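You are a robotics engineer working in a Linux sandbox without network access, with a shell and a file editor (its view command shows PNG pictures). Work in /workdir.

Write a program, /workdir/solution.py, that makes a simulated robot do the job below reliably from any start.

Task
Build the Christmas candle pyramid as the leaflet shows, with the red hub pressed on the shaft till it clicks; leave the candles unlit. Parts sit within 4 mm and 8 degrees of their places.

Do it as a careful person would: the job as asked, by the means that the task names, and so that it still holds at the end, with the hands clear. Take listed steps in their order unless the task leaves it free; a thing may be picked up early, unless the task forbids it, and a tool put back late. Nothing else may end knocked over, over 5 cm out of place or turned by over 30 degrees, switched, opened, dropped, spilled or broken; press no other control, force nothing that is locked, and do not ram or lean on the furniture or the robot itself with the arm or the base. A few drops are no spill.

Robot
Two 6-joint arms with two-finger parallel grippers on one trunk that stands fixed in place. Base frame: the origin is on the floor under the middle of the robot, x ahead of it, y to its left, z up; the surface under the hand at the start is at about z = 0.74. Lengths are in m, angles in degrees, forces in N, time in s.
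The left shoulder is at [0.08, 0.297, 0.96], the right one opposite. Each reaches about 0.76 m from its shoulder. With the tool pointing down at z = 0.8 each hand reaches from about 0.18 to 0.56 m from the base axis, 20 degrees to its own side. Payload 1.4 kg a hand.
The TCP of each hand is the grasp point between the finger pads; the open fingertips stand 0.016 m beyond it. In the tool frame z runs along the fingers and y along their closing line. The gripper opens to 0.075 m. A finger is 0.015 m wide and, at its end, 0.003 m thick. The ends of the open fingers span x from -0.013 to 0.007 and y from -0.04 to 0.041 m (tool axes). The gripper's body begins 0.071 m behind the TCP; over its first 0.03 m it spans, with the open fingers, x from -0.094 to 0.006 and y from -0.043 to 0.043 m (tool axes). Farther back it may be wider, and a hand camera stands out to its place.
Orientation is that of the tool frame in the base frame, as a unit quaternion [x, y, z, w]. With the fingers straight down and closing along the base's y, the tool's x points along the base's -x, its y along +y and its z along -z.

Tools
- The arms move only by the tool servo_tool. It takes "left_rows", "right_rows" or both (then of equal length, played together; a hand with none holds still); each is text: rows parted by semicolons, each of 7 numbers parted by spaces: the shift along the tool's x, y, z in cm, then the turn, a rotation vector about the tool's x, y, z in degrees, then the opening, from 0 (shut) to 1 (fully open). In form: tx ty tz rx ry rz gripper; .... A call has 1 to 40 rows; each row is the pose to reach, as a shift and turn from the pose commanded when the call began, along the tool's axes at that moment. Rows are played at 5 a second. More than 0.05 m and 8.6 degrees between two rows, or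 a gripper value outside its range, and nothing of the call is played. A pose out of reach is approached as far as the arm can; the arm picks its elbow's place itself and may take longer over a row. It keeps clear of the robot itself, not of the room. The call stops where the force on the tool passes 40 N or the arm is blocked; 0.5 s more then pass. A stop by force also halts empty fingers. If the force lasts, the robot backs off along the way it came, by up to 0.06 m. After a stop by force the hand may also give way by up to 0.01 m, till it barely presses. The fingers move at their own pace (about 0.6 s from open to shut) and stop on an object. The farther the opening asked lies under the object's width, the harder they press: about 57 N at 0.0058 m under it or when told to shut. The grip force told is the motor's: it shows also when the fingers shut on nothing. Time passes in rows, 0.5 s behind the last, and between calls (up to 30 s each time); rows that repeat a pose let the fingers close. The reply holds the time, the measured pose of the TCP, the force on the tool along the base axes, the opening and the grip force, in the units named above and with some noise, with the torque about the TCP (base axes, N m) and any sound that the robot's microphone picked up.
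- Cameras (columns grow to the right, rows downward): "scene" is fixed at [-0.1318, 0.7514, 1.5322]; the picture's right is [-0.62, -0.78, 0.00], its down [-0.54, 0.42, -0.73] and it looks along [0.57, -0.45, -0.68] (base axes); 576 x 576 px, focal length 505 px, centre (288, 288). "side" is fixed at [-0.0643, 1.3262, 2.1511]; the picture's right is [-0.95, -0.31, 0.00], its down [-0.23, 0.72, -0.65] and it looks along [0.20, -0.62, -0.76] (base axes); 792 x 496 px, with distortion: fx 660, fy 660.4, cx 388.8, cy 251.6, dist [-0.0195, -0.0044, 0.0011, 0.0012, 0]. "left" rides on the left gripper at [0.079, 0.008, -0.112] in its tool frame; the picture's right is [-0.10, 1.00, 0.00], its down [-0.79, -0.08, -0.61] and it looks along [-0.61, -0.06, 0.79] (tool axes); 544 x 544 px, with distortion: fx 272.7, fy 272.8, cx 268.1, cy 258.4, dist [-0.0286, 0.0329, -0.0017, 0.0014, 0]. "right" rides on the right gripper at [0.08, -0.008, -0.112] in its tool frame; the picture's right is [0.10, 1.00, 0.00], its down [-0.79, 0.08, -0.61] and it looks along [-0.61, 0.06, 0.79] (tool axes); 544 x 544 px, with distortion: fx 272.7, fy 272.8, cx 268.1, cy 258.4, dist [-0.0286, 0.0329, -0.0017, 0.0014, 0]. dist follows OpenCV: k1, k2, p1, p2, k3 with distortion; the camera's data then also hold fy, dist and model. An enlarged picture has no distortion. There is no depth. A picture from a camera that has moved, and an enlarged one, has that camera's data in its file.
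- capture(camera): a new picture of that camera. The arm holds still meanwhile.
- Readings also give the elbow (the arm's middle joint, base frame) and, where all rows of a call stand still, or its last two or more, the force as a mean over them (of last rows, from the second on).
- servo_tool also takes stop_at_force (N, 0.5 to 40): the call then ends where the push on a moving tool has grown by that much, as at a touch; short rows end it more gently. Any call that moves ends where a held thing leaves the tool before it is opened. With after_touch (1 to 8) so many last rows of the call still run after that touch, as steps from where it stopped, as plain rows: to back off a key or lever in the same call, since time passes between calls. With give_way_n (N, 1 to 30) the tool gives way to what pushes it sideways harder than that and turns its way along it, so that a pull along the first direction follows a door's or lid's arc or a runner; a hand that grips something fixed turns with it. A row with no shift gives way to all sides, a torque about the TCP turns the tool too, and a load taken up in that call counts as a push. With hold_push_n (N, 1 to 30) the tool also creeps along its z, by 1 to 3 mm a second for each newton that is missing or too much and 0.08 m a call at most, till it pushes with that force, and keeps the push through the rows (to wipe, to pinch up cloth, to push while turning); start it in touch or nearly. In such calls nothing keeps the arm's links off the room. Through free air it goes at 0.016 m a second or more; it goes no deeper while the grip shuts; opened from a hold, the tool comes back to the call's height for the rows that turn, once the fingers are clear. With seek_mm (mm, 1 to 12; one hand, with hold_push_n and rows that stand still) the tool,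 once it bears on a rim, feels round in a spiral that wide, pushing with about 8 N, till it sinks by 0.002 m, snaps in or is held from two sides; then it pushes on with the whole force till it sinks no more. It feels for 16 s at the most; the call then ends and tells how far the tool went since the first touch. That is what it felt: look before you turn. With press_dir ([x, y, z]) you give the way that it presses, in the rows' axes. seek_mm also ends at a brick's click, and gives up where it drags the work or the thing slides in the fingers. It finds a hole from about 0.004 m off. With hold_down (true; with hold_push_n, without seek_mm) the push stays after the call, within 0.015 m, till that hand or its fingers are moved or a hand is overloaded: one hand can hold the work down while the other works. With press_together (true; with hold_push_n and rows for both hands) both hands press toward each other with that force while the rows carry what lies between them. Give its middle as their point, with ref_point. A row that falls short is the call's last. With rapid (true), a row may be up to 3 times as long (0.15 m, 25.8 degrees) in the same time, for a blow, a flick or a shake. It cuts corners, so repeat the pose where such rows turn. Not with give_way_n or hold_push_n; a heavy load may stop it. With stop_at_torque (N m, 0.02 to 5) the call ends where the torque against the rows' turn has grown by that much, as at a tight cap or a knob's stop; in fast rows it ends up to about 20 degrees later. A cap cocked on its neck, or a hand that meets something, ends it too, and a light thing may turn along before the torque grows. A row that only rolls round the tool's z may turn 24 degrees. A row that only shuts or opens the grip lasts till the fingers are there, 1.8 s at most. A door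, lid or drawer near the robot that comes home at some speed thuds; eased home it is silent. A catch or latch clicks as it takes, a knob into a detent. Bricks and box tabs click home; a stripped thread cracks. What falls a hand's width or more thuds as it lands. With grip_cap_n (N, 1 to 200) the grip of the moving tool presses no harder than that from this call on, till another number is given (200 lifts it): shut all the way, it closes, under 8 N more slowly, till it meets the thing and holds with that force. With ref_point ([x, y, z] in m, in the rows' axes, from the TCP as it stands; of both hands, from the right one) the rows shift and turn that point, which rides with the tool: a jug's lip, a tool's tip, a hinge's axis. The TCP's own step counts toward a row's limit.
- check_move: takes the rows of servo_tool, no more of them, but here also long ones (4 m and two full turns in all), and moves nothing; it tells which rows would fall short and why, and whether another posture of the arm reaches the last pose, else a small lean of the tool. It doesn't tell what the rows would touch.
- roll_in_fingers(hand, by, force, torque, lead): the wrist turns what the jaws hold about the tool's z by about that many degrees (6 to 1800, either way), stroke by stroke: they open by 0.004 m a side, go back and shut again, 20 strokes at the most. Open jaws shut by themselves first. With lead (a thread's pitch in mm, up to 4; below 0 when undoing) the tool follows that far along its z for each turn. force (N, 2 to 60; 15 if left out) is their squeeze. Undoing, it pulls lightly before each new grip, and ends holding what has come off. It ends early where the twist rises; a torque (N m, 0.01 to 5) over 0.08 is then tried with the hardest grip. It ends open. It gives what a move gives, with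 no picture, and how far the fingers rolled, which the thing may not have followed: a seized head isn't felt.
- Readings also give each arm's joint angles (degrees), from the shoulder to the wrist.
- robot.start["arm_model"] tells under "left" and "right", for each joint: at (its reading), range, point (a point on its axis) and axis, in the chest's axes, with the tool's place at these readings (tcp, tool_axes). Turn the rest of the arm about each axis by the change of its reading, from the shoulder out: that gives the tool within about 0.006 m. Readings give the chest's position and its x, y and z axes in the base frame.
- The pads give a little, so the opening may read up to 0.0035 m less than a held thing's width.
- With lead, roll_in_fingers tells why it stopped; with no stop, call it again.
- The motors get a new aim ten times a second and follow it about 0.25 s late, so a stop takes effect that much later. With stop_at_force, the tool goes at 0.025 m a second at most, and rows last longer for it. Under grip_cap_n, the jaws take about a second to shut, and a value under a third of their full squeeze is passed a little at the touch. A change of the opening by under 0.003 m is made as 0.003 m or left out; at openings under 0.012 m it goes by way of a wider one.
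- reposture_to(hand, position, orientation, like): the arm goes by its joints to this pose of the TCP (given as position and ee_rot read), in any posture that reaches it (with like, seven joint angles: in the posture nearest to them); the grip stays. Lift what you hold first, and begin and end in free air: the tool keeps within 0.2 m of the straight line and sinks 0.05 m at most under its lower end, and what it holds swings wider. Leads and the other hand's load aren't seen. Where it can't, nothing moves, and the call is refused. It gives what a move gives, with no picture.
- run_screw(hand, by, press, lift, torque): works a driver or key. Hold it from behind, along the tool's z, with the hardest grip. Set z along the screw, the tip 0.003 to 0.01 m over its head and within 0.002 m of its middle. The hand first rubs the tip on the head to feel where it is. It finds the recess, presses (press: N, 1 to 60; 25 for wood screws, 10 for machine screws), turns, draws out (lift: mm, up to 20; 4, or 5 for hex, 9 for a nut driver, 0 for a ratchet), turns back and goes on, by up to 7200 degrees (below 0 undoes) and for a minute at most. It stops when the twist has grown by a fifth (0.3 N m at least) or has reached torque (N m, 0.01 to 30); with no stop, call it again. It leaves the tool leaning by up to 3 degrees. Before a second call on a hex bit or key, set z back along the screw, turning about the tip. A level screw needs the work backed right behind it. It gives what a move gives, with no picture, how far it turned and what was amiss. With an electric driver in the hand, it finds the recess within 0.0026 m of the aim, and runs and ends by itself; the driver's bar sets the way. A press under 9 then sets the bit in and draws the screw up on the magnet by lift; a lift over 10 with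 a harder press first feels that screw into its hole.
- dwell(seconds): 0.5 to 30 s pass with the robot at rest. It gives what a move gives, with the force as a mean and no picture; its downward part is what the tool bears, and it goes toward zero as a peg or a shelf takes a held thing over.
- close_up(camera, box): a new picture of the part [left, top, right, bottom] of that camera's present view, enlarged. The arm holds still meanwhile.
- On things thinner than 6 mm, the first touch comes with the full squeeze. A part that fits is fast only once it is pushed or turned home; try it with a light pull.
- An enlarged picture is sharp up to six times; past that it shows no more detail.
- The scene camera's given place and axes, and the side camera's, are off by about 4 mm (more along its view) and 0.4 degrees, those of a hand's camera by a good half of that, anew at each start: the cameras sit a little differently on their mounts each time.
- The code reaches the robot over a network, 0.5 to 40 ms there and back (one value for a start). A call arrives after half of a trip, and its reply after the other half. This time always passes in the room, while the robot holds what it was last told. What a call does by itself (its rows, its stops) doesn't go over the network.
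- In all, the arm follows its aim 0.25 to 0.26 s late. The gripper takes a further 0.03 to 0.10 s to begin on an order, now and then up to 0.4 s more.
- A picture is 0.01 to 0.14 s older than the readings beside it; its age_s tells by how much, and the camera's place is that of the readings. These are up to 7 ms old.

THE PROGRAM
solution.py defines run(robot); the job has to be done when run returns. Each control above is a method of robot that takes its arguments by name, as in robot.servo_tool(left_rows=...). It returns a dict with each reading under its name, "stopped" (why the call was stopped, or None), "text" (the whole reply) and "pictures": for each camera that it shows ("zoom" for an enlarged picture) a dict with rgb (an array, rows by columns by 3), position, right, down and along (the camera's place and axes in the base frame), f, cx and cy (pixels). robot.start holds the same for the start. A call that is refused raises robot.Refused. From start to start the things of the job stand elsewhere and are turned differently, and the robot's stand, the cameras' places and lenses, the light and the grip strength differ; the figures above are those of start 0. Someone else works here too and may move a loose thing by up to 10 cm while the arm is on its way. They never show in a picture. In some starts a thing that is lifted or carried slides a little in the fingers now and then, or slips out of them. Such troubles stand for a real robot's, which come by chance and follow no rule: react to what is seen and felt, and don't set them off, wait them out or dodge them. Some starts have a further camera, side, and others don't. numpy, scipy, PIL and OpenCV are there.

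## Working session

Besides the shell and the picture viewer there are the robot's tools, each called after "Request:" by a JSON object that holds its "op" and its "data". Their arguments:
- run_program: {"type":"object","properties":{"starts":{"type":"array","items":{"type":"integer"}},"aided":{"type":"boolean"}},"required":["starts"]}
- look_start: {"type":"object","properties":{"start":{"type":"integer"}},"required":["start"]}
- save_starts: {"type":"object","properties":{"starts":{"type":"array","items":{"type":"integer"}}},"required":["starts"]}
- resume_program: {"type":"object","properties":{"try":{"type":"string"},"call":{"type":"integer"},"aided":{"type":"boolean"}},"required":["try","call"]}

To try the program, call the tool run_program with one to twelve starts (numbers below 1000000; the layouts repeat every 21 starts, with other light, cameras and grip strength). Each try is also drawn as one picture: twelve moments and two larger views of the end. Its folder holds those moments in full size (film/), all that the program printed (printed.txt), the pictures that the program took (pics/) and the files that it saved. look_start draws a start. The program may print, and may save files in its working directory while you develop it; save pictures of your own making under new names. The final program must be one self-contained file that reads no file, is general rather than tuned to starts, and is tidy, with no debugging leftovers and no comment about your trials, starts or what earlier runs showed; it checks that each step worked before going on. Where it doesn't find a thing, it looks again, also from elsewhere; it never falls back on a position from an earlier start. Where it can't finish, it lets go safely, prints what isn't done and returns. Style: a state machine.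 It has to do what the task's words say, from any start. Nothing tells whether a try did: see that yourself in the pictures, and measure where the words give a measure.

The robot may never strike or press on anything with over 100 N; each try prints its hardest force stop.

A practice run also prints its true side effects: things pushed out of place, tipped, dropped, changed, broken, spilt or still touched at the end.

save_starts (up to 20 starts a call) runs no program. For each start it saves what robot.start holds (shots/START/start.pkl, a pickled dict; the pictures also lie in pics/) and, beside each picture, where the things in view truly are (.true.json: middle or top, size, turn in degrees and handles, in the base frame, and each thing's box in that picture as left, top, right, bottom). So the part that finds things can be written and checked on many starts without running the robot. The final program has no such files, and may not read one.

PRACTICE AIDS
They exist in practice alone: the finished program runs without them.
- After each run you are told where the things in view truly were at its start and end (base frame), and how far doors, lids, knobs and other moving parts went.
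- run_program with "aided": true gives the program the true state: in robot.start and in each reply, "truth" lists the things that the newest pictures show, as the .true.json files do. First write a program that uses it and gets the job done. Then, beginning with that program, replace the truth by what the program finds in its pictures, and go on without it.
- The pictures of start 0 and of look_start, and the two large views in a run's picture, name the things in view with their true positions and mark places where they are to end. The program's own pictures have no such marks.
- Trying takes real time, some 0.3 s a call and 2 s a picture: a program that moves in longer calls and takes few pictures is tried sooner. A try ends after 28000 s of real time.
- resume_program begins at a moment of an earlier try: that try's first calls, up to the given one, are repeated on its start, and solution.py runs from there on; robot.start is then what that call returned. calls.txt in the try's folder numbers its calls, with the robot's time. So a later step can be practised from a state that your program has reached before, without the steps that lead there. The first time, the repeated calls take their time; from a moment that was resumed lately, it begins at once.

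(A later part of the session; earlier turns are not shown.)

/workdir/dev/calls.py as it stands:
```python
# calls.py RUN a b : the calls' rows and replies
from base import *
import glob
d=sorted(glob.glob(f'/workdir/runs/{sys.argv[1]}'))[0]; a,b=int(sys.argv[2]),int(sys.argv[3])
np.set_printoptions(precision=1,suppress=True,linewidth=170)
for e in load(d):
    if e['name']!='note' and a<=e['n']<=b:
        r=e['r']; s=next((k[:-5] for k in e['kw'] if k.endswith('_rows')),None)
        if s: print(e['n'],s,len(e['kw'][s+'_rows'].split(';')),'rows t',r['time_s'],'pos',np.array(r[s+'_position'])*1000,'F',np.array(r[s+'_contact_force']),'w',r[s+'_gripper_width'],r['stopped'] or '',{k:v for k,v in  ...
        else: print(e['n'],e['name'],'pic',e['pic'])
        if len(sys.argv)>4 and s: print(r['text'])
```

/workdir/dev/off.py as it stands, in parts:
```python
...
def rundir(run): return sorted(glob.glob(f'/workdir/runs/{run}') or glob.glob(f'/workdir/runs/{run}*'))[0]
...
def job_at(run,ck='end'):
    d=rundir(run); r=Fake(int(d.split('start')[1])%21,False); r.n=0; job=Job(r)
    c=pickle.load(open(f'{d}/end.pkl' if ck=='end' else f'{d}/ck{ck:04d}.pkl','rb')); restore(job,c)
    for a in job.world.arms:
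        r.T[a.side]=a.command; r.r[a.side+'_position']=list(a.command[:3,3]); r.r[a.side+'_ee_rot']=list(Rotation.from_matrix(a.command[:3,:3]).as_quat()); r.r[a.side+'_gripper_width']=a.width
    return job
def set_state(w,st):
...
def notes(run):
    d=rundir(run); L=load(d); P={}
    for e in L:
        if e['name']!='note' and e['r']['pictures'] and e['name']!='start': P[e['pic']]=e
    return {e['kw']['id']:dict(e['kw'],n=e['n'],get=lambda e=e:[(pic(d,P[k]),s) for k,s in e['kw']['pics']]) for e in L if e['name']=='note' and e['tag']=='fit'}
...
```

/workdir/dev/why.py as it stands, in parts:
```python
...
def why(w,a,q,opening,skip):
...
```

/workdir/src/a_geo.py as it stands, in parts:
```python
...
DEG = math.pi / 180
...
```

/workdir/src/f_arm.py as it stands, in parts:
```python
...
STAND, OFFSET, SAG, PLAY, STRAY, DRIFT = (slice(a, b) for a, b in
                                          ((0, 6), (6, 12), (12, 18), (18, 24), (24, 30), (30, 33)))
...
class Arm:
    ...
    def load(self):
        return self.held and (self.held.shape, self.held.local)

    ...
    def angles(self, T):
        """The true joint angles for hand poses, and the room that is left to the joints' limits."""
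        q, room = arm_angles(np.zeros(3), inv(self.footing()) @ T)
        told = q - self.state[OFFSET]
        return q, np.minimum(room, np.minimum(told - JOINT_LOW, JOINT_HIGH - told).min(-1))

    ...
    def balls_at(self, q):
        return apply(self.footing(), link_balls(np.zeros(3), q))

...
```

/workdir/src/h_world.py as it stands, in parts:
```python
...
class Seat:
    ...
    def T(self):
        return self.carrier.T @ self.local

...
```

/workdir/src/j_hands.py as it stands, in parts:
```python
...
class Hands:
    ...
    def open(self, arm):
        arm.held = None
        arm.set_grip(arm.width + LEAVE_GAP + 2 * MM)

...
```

```bash
cd /workdir && s(){ awk -v A=$2 -v B=$3 '/^== /{n=$4} n>=A && n<=B' runs/036_start$1/dev.txt | grep -v "hover\|confirm" | cut -c1-170; }; s 99 1050 1075 | grep -v "look\|  | sd" | head -20; cd dev; python3 calls.py 036_start99 1040 1066 1 | cut -c1-420 | grep -v "^$" | grep -i "rows\|short\|reach\|clear" | head -30; cd ..; for r in runs/03[3456]_*; do awk -v R=$r '/stroke base/{on=1; g=$4" "$6" "$7$8$9$10$11; sub(/\].*/,"",g)} on&&/grasp miss/{m=$0} on&&/width/{w=$2} on&&/moved|trouble/{sub(/.*miss/,"",m); print substr(R,6), g, m, substr(w,1,4), substr($0,1,70); on=0}' $r/dev.txt; done | sort -k3,3 | cut -c1-190
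```

```text
== plan call 1057 cpu 200
   route paddle 6.5 [] turn 0 0.0s
== put call 1057 cpu 200
   put left lean 16 [-21.46  11.49 178.83] 6.5
!! trouble NoWay('no free way') 
== recover call 1057 cpu 202
   withdraw NoWay('out of reach')
   settle left [-0.16 -1.79 -2.29 -0.51 -0.08 -0.4 ] [-0.1  -0.3   0.1  -0.12 -0.    0.11] 0.7000000000000455 None
   regain 0.92 [-0.35 -0.01  1.22 -0.34 -0.01  0.01]
== plan call 1068 cpu 205
   route paddle 5.2 [] turn 0 0.0s
== put call 1068 cpu 205
   put left lean 16 [-21.46  11.49 178.83] 5.2
   eyes 2 [array([ 0.65, -0.25, -0.72]), array([ 0.07,  0.76, -0.64])] 0.27713146140933853
       paddle    0.89/412   0.2  -0.0   0.5  -0.0   0.2  -0.1 | sd   0.3   0.5   0.4   0.9   0.4   0.3
       hub       0.86/219   0.1  -0.1  -0.4  -0.1   0.2  -0.0 | sd   0.6   0.7   0.4   0.7   0.6   0.6
       turntable 0.88/77    0.3  -0.1  -0.3   1.7  -0.6  -7.8 | sd   0.4   0.3   0.4   0.3   0.3   1.5
       base      0.91/372   0.2   0.3  -0.0  -0.0  -0.0  -0.1 | sd   0.1   0.2   0.0   0.0   0.0   0.1
   twin [7.11 4.67]
   at [ -1.01  -3.59 -14.75] [ 1.62 -0.25 -8.15] short [ 0.32 -0.4   0.47] [-7.35  1.96 -3.96]
1041 right 2 rows t 1182.8 pos [455.1 144.6 963.6] F [ 0.5  3.7 -0.1] w 0.0105  
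1042 right 7 rows t 1184.7 pos [477.4 161.5 958.4] F [-2.7 -8.3  2.3] w 0.0105  
1043 right 2 rows t 1185.6 pos [477.2 161.2 957.3] F [1.6 1.7 1. ] w 0.0215  
1044 right 6 rows t 1186.7 pos [467.3 162.  953.6] F [ 3.3  6.1 -2.4] w 0.0215  
right hand out of reach, approached as far as the arm can: row 3 (row 3: the arm would meet the other arm; short by 0.008 m and 0.0 degrees)
1045 right 6 rows t 1188.5 pos [487.8 180.2 949.4] F [-5.3 -7.5  7.1] w 0.0218  
1051 right 6 rows t 1196.5 pos [460.2 180.1 950.2] F [ 4.   7.2 -1.6] w 0.0216  
right hand out of reach, approached as far as the arm can: row 6 (row 6: the arm would meet the other arm; short by 0.008 m and 0.0 degrees)
1052 right 6 rows t 1198.2 pos [484.8 184.3 946.9] F [-3.7 -3.4  9.5] w 0.0222  
1055 left 6 rows t 1201.7 pos [ 229.1  197.7 1047.1] F [-1.9  0.7 -3.6] w 0.009  
1059 right 6 rows t 1214.8 pos [449.  185.  942.8] F [ 2.9  7.7 -3. ] w 0.0215  
1060 left 7 rows t 1216.7 pos [ 193.5  197.6 1039.8] F [ 2.7 -0.3  2.2] w 0.009  
1063 right 40 rows t 1228.7 pos [ 447.2   38.1 1072.9] F [4.7 4.5 1.9] w 0.0215  
1064 right 15 rows t 1232.2 pos [ 223.3   98.2 1124.9] F [-2.5 -2.7 -3.6] w 0.0215  
033_start10 left 20 at[-100.680.5727.16  [-0.72  1.87  3.14] [-6.23  4.57 11.62] 10.6    moved [-2.32 -1.35 -0.01] [ 0.01  0.   70.82]
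033_start10 left 20 at[-100.680.5727.16  [0.68 0.06 2.43] [-7.12  5.82  1.83] 10.6    moved [ 0.66 -4.24 -0.08] [  0.08   0.04 -70.27]
033_start13 left 20 at[-0.57100.6827.16  [0.23 0.37 2.47] [-9.76  1.54  4.12] 10.2    moved [-0.72  5.63  0.01] [ 0.    0.01 73.95]
033_start3 left 20 at[-100.68-0.5727.16  [-0.24  1.02  2.38] [2.95 0.96 4.84] 10.5    moved [-2.04 -1.58 -0.  ] [-0.01  0.01 72.85]
033_start4 left 20 at[-100.68-0.5727.16  [0.38 0.26 2.41] [-6.36  1.27  2.26] 10.5    moved [-0.52  3.04  0.05] [-0.04  0.07 60.08]
033_start4 left 20 at[-100.68-0.5727.16  [0.66 1.25 2.19] [ 0.22 -0.9   3.91] 10.5    moved [ 2.5  -1.01  0.01] [-0.01  0.02 -8.51]
033_start5 left 20 at[-0.57100.6827.16  [-0.3   0.26  2.54] [-6.59  2.23  5.77] 10.3    moved [-1.76  4.22  0.  ] [-0.    0.01 73.43]
033_start7 left 20 at[-0.57100.6827.16  [0.01 0.19 2.62] [-6.63  1.26  5.  ] 10.1    moved [0.12 4.44 0.01] [-0.01  0.01 73.25]
034_start42 left 20 at[-0.57100.6827.16  [ 0.3  -0.58  2.64] [-5.95 -0.19  2.58] 10.2    moved [-0.2   4.2   0.01] [-0.    0.   74.49]
034_start42 left 20 at[-0.57100.6827.16  [-0.15  0.67  2.34] [-5.44 -0.09  7.1 ] 10.2    moved [ 7.26 -0.75  0.01] [ -0.     0.   -73.17]
034_start45 left 20 at[-100.68-0.5727.16  [0.94 1.19 2.62] [-0.33 -0.41  5.9 ] 10.4    moved [-2.03 -0.77 -0.  ] [-0.01  0.01 73.52]
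034_start46 left 20 at[-100.68-0.5727.16  [-0.75  0.94  1.9 ] [-7.53  3.28  4.82] 10.5    moved [-1.93  3.63  0.01] [-0.   0.  60.7]
034_start50 left 20 at[-0.57100.6827.16  [-0.16 -0.29  2.37] [-7.07  2.2   2.9 ] 10.3    moved [-3.34  4.8   0.  ] [ 0.    0.   73.04]
034_start60 left 20 at[-100.68-0.5727.16  [0.54 0.6  2.05] [-7.86  1.34  4.2 ] 10.4    moved [3.27 0.01 0.  ] [-0.    0.01 -7.37]
035_start70 left 20 at[-100.680.5727.16  [ 0.41 -0.12  3.28] [-6.39  3.55 13.18] 10.4    moved [ 3.85 -1.32  0.  ] [ 0.01  0.   72.43]
035_start71 left 20 at[-0.57100.6827.16  [ 0.62 -0.74  2.66] [-4.87  3.24  7.12] 10.1    moved [-0.05  4.33  0.  ] [-0.    0.01 73.35]
035_start72 left 20 at[-0.57100.6827.16  [ 1.05 -0.41  2.88] [-0.99  2.29  7.49] 10.2    moved [0.17 5.4  0.  ] [-0.    0.01 73.7 ]
035_start79 right 20 at[-0.57-100.6827.16  [-0.32  0.17  2.44] [0.57 2.05 8.09] 10.3    moved [ 4.62 -2.47  0.  ] [-0.    0.01 71.03]
035_start79 right 20 at[-0.57-100.6827.16  [1.   1.25 2.76] [-4.21 -1.57  1.49] 10.1    moved [-2.36 -4.59 -0.  ] [  0.     0.01 -73.48]
036_start87 left 20 at[-100.68-0.5727.16  [ 1.01 -0.37  2.19] [-7.82  1.24  7.89] 10.5    moved [-0.75 -1.02  0.  ] [-0.01  0.01 74.75]
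036_start88 right 20 at[-0.57-100.6827.16  [-0.59 -0.96  2.48] [3.6  4.33 5.94] 10.2    moved [-0.32 -4.13  0.01] [-0.    0.01 65.96]
036_start90 left 20 at[-0.57100.6827.16  [1.31 0.58 2.44] [-7.34 -0.36  4.13] 10.2    moved [-0.62  0.26  0.  ] [-0.    0.   62.59]
036_start92 left 20 at[-0.57100.6827.16  [0.   0.33 2.7 ] [-1.17 -3.59 12.36] 10.3    moved [4.22 0.65 0.  ] [ -0.     0.   -68.97]
036_start92 left 20 at[-0.57100.6827.16  [0.68 0.75 2.53] [-1.74  2.14  8.29] 10.3    moved [-0.18  5.37  0.  ] [-0.    0.   72.84]
036_start97 left 20 at[-0.57100.6827.16  [1.4  0.39 2.32] [ 4.78 -1.33  7.74] 10.1    moved [0.57 2.49 0.  ] [-0.    0.01 72.71]
034_start48 left 22 at[-0.57101.3626.32  [ 0.08 -0.35  3.13] [-9.05  3.35  8.12] 10.5    moved [ 0.25  3.53 -0.  ] [-0.01  0.01 74.6 ]
034_start48 left 22 at[-0.57101.3626.32  [-0.75  1.    2.55] [-6.33  1.14  4.05] 10.5    moved [ 5.18 -2.51  0.01] [ -0.     0.   -71.15]
034_start53 left 22 at[-0.57101.3626.32  [0.26 0.96 2.04] [-7.21  0.74  5.5 ] 10.4    moved [4.06 3.52 0.01] [-0.    0.   73.45]
034_start53 left 22 at[-101.360.5726.32  [1.77 0.43 1.59] [ 2.3  -2.64  5.93] 10.7    moved [-0.21 -6.37 -0.01] [  0.01   0.   -73.64]
034_start56 left 22 at[-0.57101.3626.32  [ 0.15 -0.23  2.76] [-7.2   2.33  5.19] 10.5 !! trouble Stopped('stopped in row 30 (left hand): the held thing left
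034_start56 left 22 at[-101.360.5726.32  [-0.6  -0.62  2.41] [ 0.08  3.14 11.92] 10.9    moved [ 2.53  0.94 -0.  ] [ 0.    0.   70.57]
034_start56 left 22 at[-101.360.5726.32  [0.71 0.08 1.83] [-8.15  3.67  2.27] 10.7    moved [-2.17 -1.32 -0.01] [  0.01  -0.   -73.09]
034_start57 left 22 at[-101.360.5726.32  [-0.24  0.41  2.83] [-7.41  3.75  4.94] 10.6    moved [ 1.65 -3.75 -0.01] [  0.01   0.01 -70.72]
034_start60 right 22 at[-0.57-101.3626.32  [-0.59 -1.    3.14] [0.54 2.91 7.41] 10.6    moved [ 4.24 -2.3  -0.  ] [ 0.    0.   57.85]
035_start63 left 22 at[-0.57101.3626.32  [ 0.55 -0.52  2.68] [-0.18  2.29 10.  ] 10.4    moved [4.21 4.43 0.  ] [-0.   0.  73.5]
035_start71 left 22 at[-0.57101.3626.32  [-0.12  0.53  2.4 ] [-2.68 -1.66 10.14] 10.6    moved [3.27 0.41 0.01] [ -0.     0.   -68.65]
035_start82 left 22 at[-0.57101.3626.32  [-0.5   0.58  2.37] [-1.72 -1.47  8.18] 10.6    moved [-5.63  1.12  0.01] [  0.     0.   -72.05]
035_start83 left 22 at[-0.57101.3626.32  [-0.45 -0.17  2.55] [-9.47  0.83  6.62] 10.5    moved [4.59 5.14 0.  ] [-0.    0.   73.48]
036_start102 left 22 at[-0.57101.3626.32  [-0.43 -0.67  2.57] [-5.2  -2.37 12.55] 10.7    moved [ 1.83 -0.48  0.01] [ -0.     0.02 -69.05]
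036_start84 left 22 at[-0.57101.3626.32  [0.76 0.19 3.12] [-5.47  2.21  9.4 ] 10.2 !! trouble Stopped('stopped in row 30 (left hand): the force on the to
036_start90 left 22 at[-0.57101.3626.32  [1.81 0.35 2.29] [4.35 1.4  6.23] 10.5 !! trouble Stopped('stopped in row 14 (left hand): the held thing left
036_start90 left 22 at[0.57101.3626.32  [-0.47 -1.58  2.55] [-0.08  0.93  9.5 ] 10.5    moved [ 0.32 -2.65 -0.  ] [  0.01   0.01 -26.83]
033_start19 left 26 at[-98.42.7629.46  [0.07 0.42 1.28] [-7.49  2.79  2.47] 9.70    moved [-32.32  -6.47  -0.07] [0.06 0.08 0.03]
033_start7 left 26 at[-2.76-98.429.46  [1.   0.59 1.  ] [-6.95  3.15  1.58] 9.70    moved [-39.52   0.48   0.01] [-0.01  0.04 -1.74]
035_start70 left 26 at[-2.76-98.429.46  [ 1.19 -0.45  1.39] [-7.01  2.57  1.39] 9.9    moved [-40.22   0.07   0.  ] [-0.04  0.03 -2.32]
035_start82 left 26 at[-2.7698.429.46  [ 1.09 -0.12  0.8 ] [-9.36  1.77  1.94] 10.4    moved [-25.3   -2.87   0.04] [0.05 0.06 3.29]
033_start1 right 27 at[-100.69-2.7627.17  [ 1.05 -0.08  1.83] [-2.1  -2.3   1.09] 10.6    moved [-1.25  2.42  0.01] [-0.01  0.02 68.64]
033_start1 right 27 at[-100.69-2.7627.17  [1.76 1.21 1.34] [-1.33 -3.17  5.21] 10.4    moved [4.05 7.05 0.02] [ -0.     0.04 -70.21]
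033_start12 left 27 at[-100.692.7627.17  [ 1.25 -0.03  1.54] [-2.21  1.62  1.98] 10.6    moved [-4.76 -0.69 -0.01] [  0.01  -0.   -71.46]
033_start12 left 27 at[-2.76100.6927.17  [0.47 0.16 1.9 ] [-3.25  1.82  5.16] 10.4    moved [-2.57  0.49  0.  ] [-0.    0.01 73.92]
033_start13 left 27 at[-100.692.7627.17  [ 1.36 -0.48  0.36] [ 4.44 -4.63  2.65] 10.6    moved [-1.45 -0.91 -0.02] [  0.01  -0.01 -73.89]
033_start19 right 27 at[-2.76-100.6927.17  [-2.15 -0.17  1.99] [-7.87 -2.93  1.31] 10.9 !! trouble NoWay('out of reach') 
033_start2 left 27 at[-100.692.7627.17  [ 0.7  -1.05  0.88] [-4.88  3.71  2.9 ] 10.6    moved [ 1.6  -4.31  0.  ] [ 0.01  0.01 71.83]
033_start2 left 27 at[-100.692.7627.17  [1.34 1.6  0.31] [ 2.89 -5.58  3.85] 10.6    moved [-2.33 -2.32 -0.01] [  0.01  -0.   -71.1 ]
033_start3 left 27 at[-2.76-100.6927.17  [-0.6  -0.98  2.07] [-7.    2.81  0.55] 10.5    moved [-6.4  -2.54  0.01] [  0.     0.01 -74.9 ]
033_start4 right 27 at[-2.76-100.6927.17  [ 2.99 -0.65  1.11] [-8.99 -4.17  1.67] 10.3    moved [-1.91 -1.27  0.01] [  0.     0.   -62.95]
033_start5 left 27 at[-100.692.7627.17  [0.96 0.59 0.58] [-6.03  6.38  1.41] 10.6    moved [-2.74 -3.17 -0.01] [  0.01  -0.   -72.01]
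033_start7 left 27 at[-100.692.7627.17  [-0.59  1.94  0.87] [-4.81  2.43  1.73] 10.5    moved [-6.33 -2.09 -0.01] [  0.01  -0.   -70.11]
033_start9 left 27 at[-100.692.7627.17  [ 0.75 -0.45  1.33] [-4.14  3.28  2.25] 10.7    moved [ 3.08 -6.35 -0.  ] [ 0.01  0.01 70.82]
033_start9 left 27 at[-100.692.7627.17  [3.2  1.32 1.24] [ 1.1  -2.4   0.61] 10.7    moved [-0.86  3.69 -0.01] [  0.01   0.   -67.44]
034_start43 right 27 at[-100.69-2.7627.17  [ 0.01 -2.08  2.5 ] [0.78 6.71 7.7 ] 10.6    moved [-1.52  2.24  0.  ] [-0.01  0.01 71.25]
034_start43 right 27 at[-100.69-2.7627.17  [0.91 0.4  1.8 ] [-3.43 -5.31  4.77] 10.6    moved [5.1  4.48 0.  ] [ -0.01   0.01 -70.27]
034_start43 right 27 at[-2.76-100.6927.17  [ 0.44 -0.25  1.92] [-5.33 -1.93  3.94] 10.3    moved [-3.1  -3.1   0.01] [  0.     0.01 -63.59]
034_start44 left 27 at[-100.692.7627.17  [ 0.39 -0.34  0.38] [-5.04  4.21  1.3 ] 10.6    moved [-2.64 -1.77 -0.01] [  0.01  -0.   -72.37]
034_start44 left 27 at[-100.692.7627.17  [-0.82 -0.26  1.99] [-4.5   2.99  2.71] 10.8    moved [ 4.02 -2.51 -0.  ] [ 0.    0.01 73.34]
034_start45 left 27 at[-2.76-100.6927.17  [1.87 0.57 1.27] [ 5.66 -4.13  3.23] 10.4    moved [-5.16 -3.82  0.  ] [ -0.     0.01 -74.03]
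034_start46 right 27 at[-2.76-100.6927.17  [ 1.27 -0.96  1.34] [6.75 3.94 2.47] 10.5    moved [-3.55 -1.79  0.  ] [ -0.    -0.   -64.45]
034_start47 left 27 at[-100.692.7627.17  [ 0.64 -1.62  1.25] [ 0.62 -0.03  8.81] 10.7    moved [ 5.4  -4.62 -0.  ] [ 0.01  0.   69.79]
034_start47 left 27 at[-100.692.7627.17  [ 1.96 -0.02  1.49] [-7.24  5.63  1.37] 10.6    moved [-2.86  0.32 -0.01] [  0.01  -0.   -67.02]
034_start57 left 27 at[-100.692.7627.17  [ 0.91 -2.27  1.4 ] [0.91 0.27 9.01] 10.6    moved [ 7.1  -2.97 -0.02] [ 0.02  0.03 71.87]
034_start60 right 27 at[-2.76-100.6927.17  [-0.78  0.08  2.17] [-6.9  -2.94  1.06] 10.4    moved [-4.13 -4.23 -0.01] [  0.     0.   -64.43]
035_start64 right 27 at[-100.69-2.7627.17  [ 1.2  -0.14  1.46] [0.96 2.81 2.61] 10.5    moved [-1.05  2.53  0.01] [-0.    0.   69.87]
035_start64 right 27 at[-100.69-2.7627.17  [-0.59 -0.73  1.49] [-2.71 -3.51  2.38] 10.9    moved [2.7  3.63 0.01] [ -0.     0.   -70.88]
035_start72 left 27 at[-100.692.7627.17  [1.9  0.05 0.82] [ 5.21 -4.27  2.84] 10.6    moved [-2.32  0.25 -0.01] [  0.01  -0.   -72.11]
035_start73 left 27 at[-100.692.7627.17  [ 0.23 -0.42  0.66] [-4.76  3.77  1.95] 10.5    moved [-2.96 -3.75 -0.01] [  0.01   0.   -69.7 ]
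035_start73 left 27 at[-100.692.7627.17  [-0.27  0.99  1.46] [-5.58  4.    5.04] 10.7    moved [ 0.84 -3.79 -0.  ] [ 0.01  0.01 70.48]
035_start75 left 27 at[-100.692.7627.17  [1.12 0.03 0.96] [-4.98  3.56  1.85] 10.6    moved [-2.4  -0.75 -0.01] [  0.01   0.   -71.41]
035_start75 left 27 at[-2.76100.6927.17  [ 2.14 -0.94  1.66] [-4.08  1.23  7.45] 10.2    moved [-3.34  1.97  0.  ] [-0.    0.01 72.92]
035_start76 left 27 at[-100.692.7627.17  [ 0.93 -0.04  1.76] [-2.97  1.29  3.56] 10.5    moved [ 2.66 -4.42  0.  ] [ 0.    0.01 69.44]
035_start76 left 27 at[-100.692.7627.17  [ 1.12 -0.75  0.69] [-7.2   5.72  0.89] 10.5    moved [-1.85 -2.58 -0.  ] [  0.    -0.   -68.43]
035_start80 left 27 at[-2.76-100.6927.17  [ 1.11 -0.27  1.39] [-0.22 -1.9   0.5 ] 10.4    moved [-1.76 -1.61  0.  ] [  0.     0.   -75.16]
035_start80 left 27 at[-2.76-100.6927.17  [0.38 0.18 1.73] [-4.36  4.45  6.02] 10.4    moved [ 3.38 -3.52 -0.  ] [-0.    0.01 72.36]
035_start82 left 27 at[-2.76100.6927.17  [0.01 0.77 1.29] [-5.84  0.47  2.44] 10.6    moved [-3.12  0.88 -0.  ] [-0.    0.01 73.07]
035_start83 left 27 at[-100.692.7627.17  [ 0.08 -0.21  0.74] [-3.03  1.55  0.17] 10.7    moved [-6.32  0.26 -0.  ] [  0.    -0.   -71.59]
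036_start102 left 27 at[-2.76100.6927.17  [0.67 0.78 1.12] [ 4.26 -1.37  4.65] 10.4    moved [-1.86  4.87  0.03] [ 0.02  0.04 74.17]
036_start84 left 27 at[-100.692.7627.17  [ 0.35 -0.03  1.4 ] [-6.17  2.    3.59] 10.6    moved [-2.07 -3.31 -0.07] [  0.05   0.02 -56.64]
036_start86 left 27 at[-100.692.7627.17  [ 0.8  -0.66  1.85] [-5.51  3.11  3.09] 10.7    moved [ 0.91 -5.13  0.  ] [ 0.01  0.   71.14]
036_start86 left 27 at[-100.692.7627.17  [2.55 0.26 0.95] [ 3.2  -4.37  5.37] 10.7    moved [-2.45  0.03 -0.01] [  0.01  -0.   -69.88]
036_start87 left 27 at[-2.76-100.6927.17  [1.55 1.41 1.91] [-6.61  2.17  1.79] 10.3    moved [-4.76 -1.4   0.  ] [  0.     0.   -75.11]
036_start88 right 27 at[-2.76-100.6927.17  [ 1.41 -0.49  1.24] [-8.3  -4.36  2.51] 10.4    moved [ 0.01 -7.31  0.  ] [ -0.     0.   -64.15]
036_start89 left 27 at[-100.692.7627.17  [ 0.93 -0.87  1.59] [-3.87  2.51  1.79] 10.5    moved [ 4.15 -6.23  0.  ] [ 0.    0.   70.34]
036_start89 left 27 at[-100.692.7627.17  [1.2  1.21 0.74] [-5.63  5.68  1.3 ] 10.5    moved [-3.84 -3.73 -0.  ] [  0.    -0.   -70.11]
036_start90 left 27 at[-100.692.7627.17  [-0.25 -0.79  0.82] [-5.59  3.22 -0.06] 10.9    moved [-3.76 -0.89 -0.01] [  0.    0.  -67.8]
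036_start95 left 27 at[-2.76100.6927.17  [ 0.64 -0.43  0.97] [-8.25  0.01  3.19] 10.4    moved [-2.69  2.6   0.01] [-0.    0.01 73.98]
036_start98 left 27 at[-100.692.7627.17  [2.76 1.64 0.11] [ 2.95 -3.3   4.63] 10.6    moved [-5.08  2.53 -0.01] [  0.01  -0.   -70.28]
036_start98 left 27 at[-2.76100.6927.17  [0.91 0.26 1.64] [-4.4  -0.03  0.03] 10.4    moved [-3.61  3.51  0.  ] [ 0.    0.01 73.24]
036_start99 left 27 at[-100.692.7627.17  [ 1.18 -0.15  0.5 ] [-5.09  4.13  1.78] 10.7    moved [-3.44 -0.85 -0.01] [  0.01   0.   -71.92]
036_start99 left 27 at[-2.76100.6927.17  [ 0.28 -0.44  1.51] [-6.52  1.33  3.26] 10.5    moved [-2.29  1.76  0.  ] [ 0.01  0.02 73.85]
033_start4 left 28 at[-2.76101.3626.33  [0.17 1.14 1.09] [ 3.96 -0.28  1.89] 10.7    moved [ 0.88  1.6  -0.01] [0.05 0.05 9.09]
034_start43 left 28 at[-101.362.7626.33  [-0.01 -1.26  0.69] [-1.12  0.9   1.19] 10.8    moved [-1.19 -1.73 -0.01] [  0.01   0.01 -29.28]
034_start43 left 28 at[-2.76-101.3626.33  [ 0.18 -0.07  0.96] [-4.31  6.1   1.16] 10.8    moved [-1.86 -1.45 -0.01] [  0.01   0.01 -10.98]
034_start43 right 28 at[-101.36-2.7626.33  [ 0.26 -0.76  2.3 ] [-3.64 -3.91  5.77] 10.8    moved [-2.59  2.18  0.  ] [-0.   0.  30.2]
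034_start43 right 28 at[-101.36-2.7626.33  [ 2.16 -0.2   2.2 ] [3.62 5.02 4.44] 10.8    moved [-1.3   2.06  0.02] [-0.02  0.01 72.43]
034_start46 left 28 at[-101.36-2.7626.33  [0.3  0.5  0.63] [-6.99  1.48  3.64] 10.9    moved [ 1.62 -0.16  0.  ] [-0.   0.  -6.9]
034_start46 left 28 at[-2.76101.3626.33  [ 1.73 -0.72  1.65] [-6.82  1.38  0.54] 10.5    moved [-0.15  3.08  0.  ] [0.   0.   9.92]
034_start60 left 28 at[-101.362.7626.33  [-0.23 -0.12  1.11] [-1.94  1.88  1.88] 11.0    moved [ 2.58 -1.65  0.  ] [0.01 0.01 9.76]
035_start63 left 28 at[-101.362.7626.33  [ 2.03 -0.08  0.75] [-4.4   2.31  0.52] 10.8    moved [-2.33 -3.46 -0.01] [  0.01  -0.   -71.76]
035_start70 left 28 at[-101.362.7626.33  [0.23 0.35 1.4 ] [-4.11  1.87  2.23] 11.0    moved [-3.32 -2.04 -0.01] [  0.01  -0.   -70.43]
036_start88 left 28 at[-101.36-2.7626.33  [ 0.42 -0.06  1.21] [-3.04  0.38  1.53] 10.9    moved [2.64 0.55 0.  ] [-0.   0.  -6.4]
036_start90 left 28 at[2.76101.3626.33  [-1.08  0.28  1.88] [-1.33  1.71  3.28] 10.9    moved [ 0.92 -3.48 -0.  ] [0.01 0.01 9.83]
036_start95 left 28 at[-101.362.7626.33  [ 1.22 -0.3   0.87] [-5.25  3.52  1.64] 10.8    moved [-2.77 -2.59 -0.01] [  0.     0.   -72.14]
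036_start97 left 28 at[-101.362.7626.33  [1.   1.2  0.67] [ 1.54 -2.27  4.62] 10.8    moved [-0.74 -2.99 -0.01] [  0.01  -0.01 -71.06]
```

```bash
cd /workdir/dev && export OMP_NUM_THREADS=1 OPENBLAS_NUM_THREADS=1 && grep -n "JOINT_LOW\|JOINT_HIGH" ../src/a_geo.py; sed -n '/^def arm_angles/,/^$/p' ../src/a_geo.py; python3 - <<'E'
from why import *
d=rundir('036_start84'); L=load(d)
for e in L:
    if e['name']=='servo_tool' and 157<=e['n']<=182 and 'left_rows' in e['kw']: print(e['n'],e['r']['left_joint angles'],e['r']['left_contact_force'],e['r']['left_wrist_torque'],np.array(e['r']['left_position'])*1000)
job=job_at('036_start84',156); a=job.world.arms[0]; print(a.state[OFFSET]/DEG, a.state[SAG]/DEG)
N=notes('036_start84'); set_state(job.world,N[42]['after']); print(a.angles(a.hand.T)[0]/DEG,a.angles(a.hand.T)[1]); print(why(job.world,a,a.q,a.width,[a.held]))
E
```

```text
141:JOINT_LOW = vec(-148, -88, -88, -178, -88, -118) * DEG
142:JOINT_HIGH = vec(148, 118, 85, -2, 88, 118) * DEG
180:    room = np.minimum(q - JOINT_LOW, JOINT_HIGH - q).min(-1)
def arm_angles(root, T):
    """Joint angles for tool poses, and the room left to the nearest limit (below 0: out of reach)."""
    wrist = T[..., :3, 3] - T[..., :3, :3] @ WRIST_TO_TCP - root
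    swing = np.arctan2(wrist[..., 1], wrist[..., 0])
    M = rz(-swing) @ T[..., :3, :3] @ FINGERS_DOWN
    pitch = np.arctan2(M[..., 0, 2], M[..., 2, 2])
    yaw = -np.arcsin(np.clip(M[..., 1, 2], -1, 1))
    roll = np.arctan2(M[..., 1, 0], M[..., 1, 1])
    ahead = norm(wrist[..., :2]) - SHOULDER_AHEAD + WRIST_DROP * np.sin(pitch)
    up = wrist[..., 2] + WRIST_DROP * np.cos(pitch)
    fore = norm(FOREARM)
    cosine = (ahead ** 2 + up ** 2 - UPPER_ARM ** 2 - fore ** 2) / (2 * UPPER_ARM * fore)
    bend = np.arccos(np.clip(cosine, -1, 1))
    shoulder = np.arctan2(ahead, up) - np.arctan2(fore * np.sin(bend), UPPER_ARM + fore * np.cos(bend))
    elbow = bend - math.atan2(FOREARM[0], FOREARM[2])
    q = np.stack([swing, shoulder, elbow, wrap(pitch - shoulder - elbow + math.pi / 2) - math.pi / 2,
                  yaw, roll], -1)
    room = np.minimum(q - JOINT_LOW, JOINT_HIGH - q).min(-1)
    return q, np.minimum(room, (0.97 - cosine) * 2)

157 [12.5, 60.9, 0.0, 43.6, 65.7, 88.5, -18.1] [-8.0, 1.4, -0.9] [0.0, 0.01, -0.04] [552.7 200.7 840.3]
163 [12.4, 64.6, 0.0, 38.8, 67.1, 88.9, -18.2] [-7.9, 2.3, -0.2] [-0.03, 0.0, 0.0] [559.8 200.8 830.8]
167 [12.4, 65.2, 0.0, 39.0, 66.5, 89.1, -18.2] [-7.3, 1.9, 3.0] [-0.07, 0.05, 0.02] [560.2 202.  824.9]
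171 [12.4, 63.8, 0.0, 39.9, 67.0, 89.1, -18.2] [8.0, -1.8, 0.7] [0.01, -0.03, -0.01] [557.1 201.7 832.6]
172 [11.9, 69.3, 0.0, 29.8, 73.1, 88.2, -18.3] [-9.5, 0.8, -0.1] [0.01, -0.03, 0.04] [560.3 203.6 829.2]
177 [14.4, 64.5, 0.0, 34.4, 73.8, 88.3, -15.8] [6.1, -0.8, -1.3] [-0.04, 0.02, -0.03] [544.4 183.3 851. ]Traceback (most recent call last):
  File "<stdin>", line 5, in <module>
  File "/workdir/dev/off.py", line 17, in job_at
    c=pickle.load(open(f'{d}/end.pkl' if ck=='end' else f'{d}/ck{ck:04d}.pkl','rb')); restore(job,c)
                  ~~~~^^^^^^^^^^^^^^^^^^^^^^^^^^^^^^^^^^^^^^^^^^^^^^^^^^^^^^^^^^^^^
FileNotFoundError: [Errno 2] No such file or directory: '/workdir/runs/036_start84/ck0156.pkl'
```

```bash
cd /workdir/dev && export OMP_NUM_THREADS=1 OPENBLAS_NUM_THREADS=1 && sed -n 130,166p ../src/a_geo.py; python3 - <<'E'
from why import *
import pickle
print([ (j['at'],j['range']) for j in pickle.load(open('../shots/0/start.pkl','rb'))['arm_model']['left']['joints']] if 'joints' in pickle.load(open('../shots/0/start.pkl','rb'))['arm_model']['left'] else pickle.load(open('../shots/0/start.pkl','rb'))['arm_model']['left'])
job=job_at('036_start84'); a=job.world.arms[0]; print(a.state[OFFSET]/DEG, a.state[SAG]/DEG)
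N=notes('036_start84')
for i in (41,42,43,44,46,60,61,62):
    set_state(job.world,N[i]['after']); print(i,a.angles(a.hand.T)[0]/DEG,a.angles(a.hand.T)[1],a.hand.T[:3,3]*1000,a.camera.T[:3,3]*1000,why(job.world,a,a.q,a.width,[a.held]),a.balls_at(a.q)[-3:]*1000)
E
```

```text
# ---------------------------------------------------------------------------------------------
# Arm kinematics. The six angles are swing, shoulder, elbow, wrist pitch, wrist yaw and roll,
# all zero with the upper arm upright, the forearm ahead and the fingers pointing down.
# ---------------------------------------------------------------------------------------------

SHOULDER_AHEAD = 0.02
UPPER_ARM = 0.264
FOREARM = vec(0.245, 0, 0.06)
WRIST_DROP = 0.074
WRIST_TO_TCP = vec(0.044, 0, 0.1663)
FINGERS_DOWN = np.diag([-1.0, 1.0, -1.0])
JOINT_LOW = vec(-148, -88, -88, -178, -88, -118) * DEG
JOINT_HIGH = vec(148, 118, 85, -2, 88, 118) * DEG


def arm_frames(root, q):
    """The joints' places (..., 6, 3), their axes (..., 6, 3) and the tool's pose."""
    q = np.asarray(q, float)
    swing = rz(q[..., 0])
    upper = swing @ ry(q[..., 1])
    fore = upper @ ry(q[..., 2])
    pitch = fore @ ry(q[..., 3])
    yaw = pitch @ rx(q[..., 4])
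    tool = yaw @ rz(q[..., 5]) @ FINGERS_DOWN
    shoulder = root + swing[..., 0] * SHOULDER_AHEAD
    elbow = shoulder + upper[..., 2] * UPPER_ARM
    knuckle = elbow + fore @ FOREARM
    wrist = knuckle - pitch[..., 2] * WRIST_DROP
    points = np.stack([root + 0 * wrist, shoulder, elbow, knuckle, wrist, wrist], -2)
    axes = np.stack([swing[..., 2]] + [swing[..., 1]] * 3 + [pitch[..., 0], yaw[..., 2]], -2)
    return points, axes, pose(wrist + tool @ WRIST_TO_TCP, tool)


def arm_angles(root, T):
    """Joint angles for tool poses, and the room left to the nearest limit (below 0: out of reach)."""
    wrist = T[..., :3, 3] - T[..., :3, :3] @ WRIST_TO_TCP - root
    swing = np.arctan2(wrist[..., 1], wrist[..., 0])
{'at': [8.25, 2.78, 0.0, 98.93, 77.93, 90.22, 7.96], 'range': [[-148.0, 173.0], [-88.0, 118.0], [0.0, 0.0], [2.0, 175.0], [-88.0, 88.0], [2.0, 178.0], [-118.0, 118.0]], 'point': [[0.06, 0.3, -0.0409], [0.0798, 0.2971, 0.0], [0.0798, 0.2971, 0.0], [0.0925, 0.2953, 0.2637], [0.3419, 0.2591, 0.2727], [0.3815, 0.2534, 0.199], [0.3426, 0.2591, 0.1634]], 'axis': [[0.0, 0.0, -1.0], [0.1435, 0.9896, 0.0], [0.0, 0.0, 0.0], [0.1435, 0.9896, 0.0], [0.1435, 0.9896, 0.0], [0.9896, -0.1435, 0.0064], [-0.0069, -0.003, 1.0]], 'slides': [False, False, False, False, False, False, False], 'tcp': [0.2995, 0.2598, 0.0321], 'tool_axes': [[-1.0, 0.0051, -0.0069], [0.0051, 1.0, 0.003], [0.0069, 0.003, -1.0]]}
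[-0.    0.52  0.19  3.38 -0.08 -0.41] [0.   0.07 0.09 0.21 0.9  0.16]
41 [ 29.68  23.75  25.93 -52.16  -3.3  -45.18] 0.8754544352979852 [-183.82  262.56   66.1 ] [-268.93  296.82  170.9 ] {} [[-190.07  236.83  344.36]
 [-159.86  253.67  309.52]
 [ -96.71  288.91  239.75]]
42 [-12.57  60.93 -43.15 -21.79  -1.82 -18.6 ] 0.26430280206407786 [24.93 -5.4  86.58] [-48.4   50.11 191.18] {'turntable': 3.7} [[ -4.03  -9.23 341.18]
 [ 42.61 -19.62 329.93]
 [115.14 -35.51 262.2 ]]
43 [-12.59  63.57 -45.82 -21.62  -1.46 -18.64] 0.215295741382179 [30.28 -5.59 76.16] [-42.92  49.25 181.21] {} [[  1.67 -10.59 330.61]
 [ 48.31 -20.99 319.39]
 [120.67 -36.86 251.48]]
44 [-12.65  63.46 -44.43 -22.92  -1.22 -18.6 ] 0.24030383259054688 [29.84 -5.32 71.09] [-43.5   49.1  176.25] {'turntable': 3.7} [[  1.23 -10.99 326.57]
 [ 47.61 -21.39 314.29]
 [119.98 -37.34 246.41]]
46 [-12.34  66.42 -50.62 -17.52  -2.18 -18.83] 0.13664082100808583 [27.34 -4.78 73.8 ] [-41.7   50.45 181.42] {'roomball6': 4.4} [[  7.67  -9.85 325.78]
 [ 54.71 -20.14 316.2 ]
 [124.6  -35.14 245.55]]
60 [-12.54  60.95 -43.08 -21.4   -2.71 -20.31] 0.2657395773462252 [23.13 -6.14 86.12] [-47.39  52.71 190.82] {'turntable': 0.7} [[ -3.94  -9.04 340.75]
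 [ 42.69 -19.4  329.43]
 [114.66 -35.13 261.07]]
61 [-12.92  64.1  -46.87 -20.63  -1.44 -20.05] 0.19706257020403894 [29.56 -7.19 76.45] [-41.22  49.39 182.23] {} [[  2.17 -13.46 330.28]
 [ 48.85 -24.16 319.49]
 [120.57 -40.31 250.97]]
62 [-12.9   64.68 -47.9  -20.12  -1.12 -20.11] 0.17973471942754693 [30.77 -6.28 76.11] [-40.    49.69 182.21] {} [[  3.37 -13.55 329.47]
 [ 50.14 -24.25 319.06]
 [121.78 -40.36 250.44]]
```

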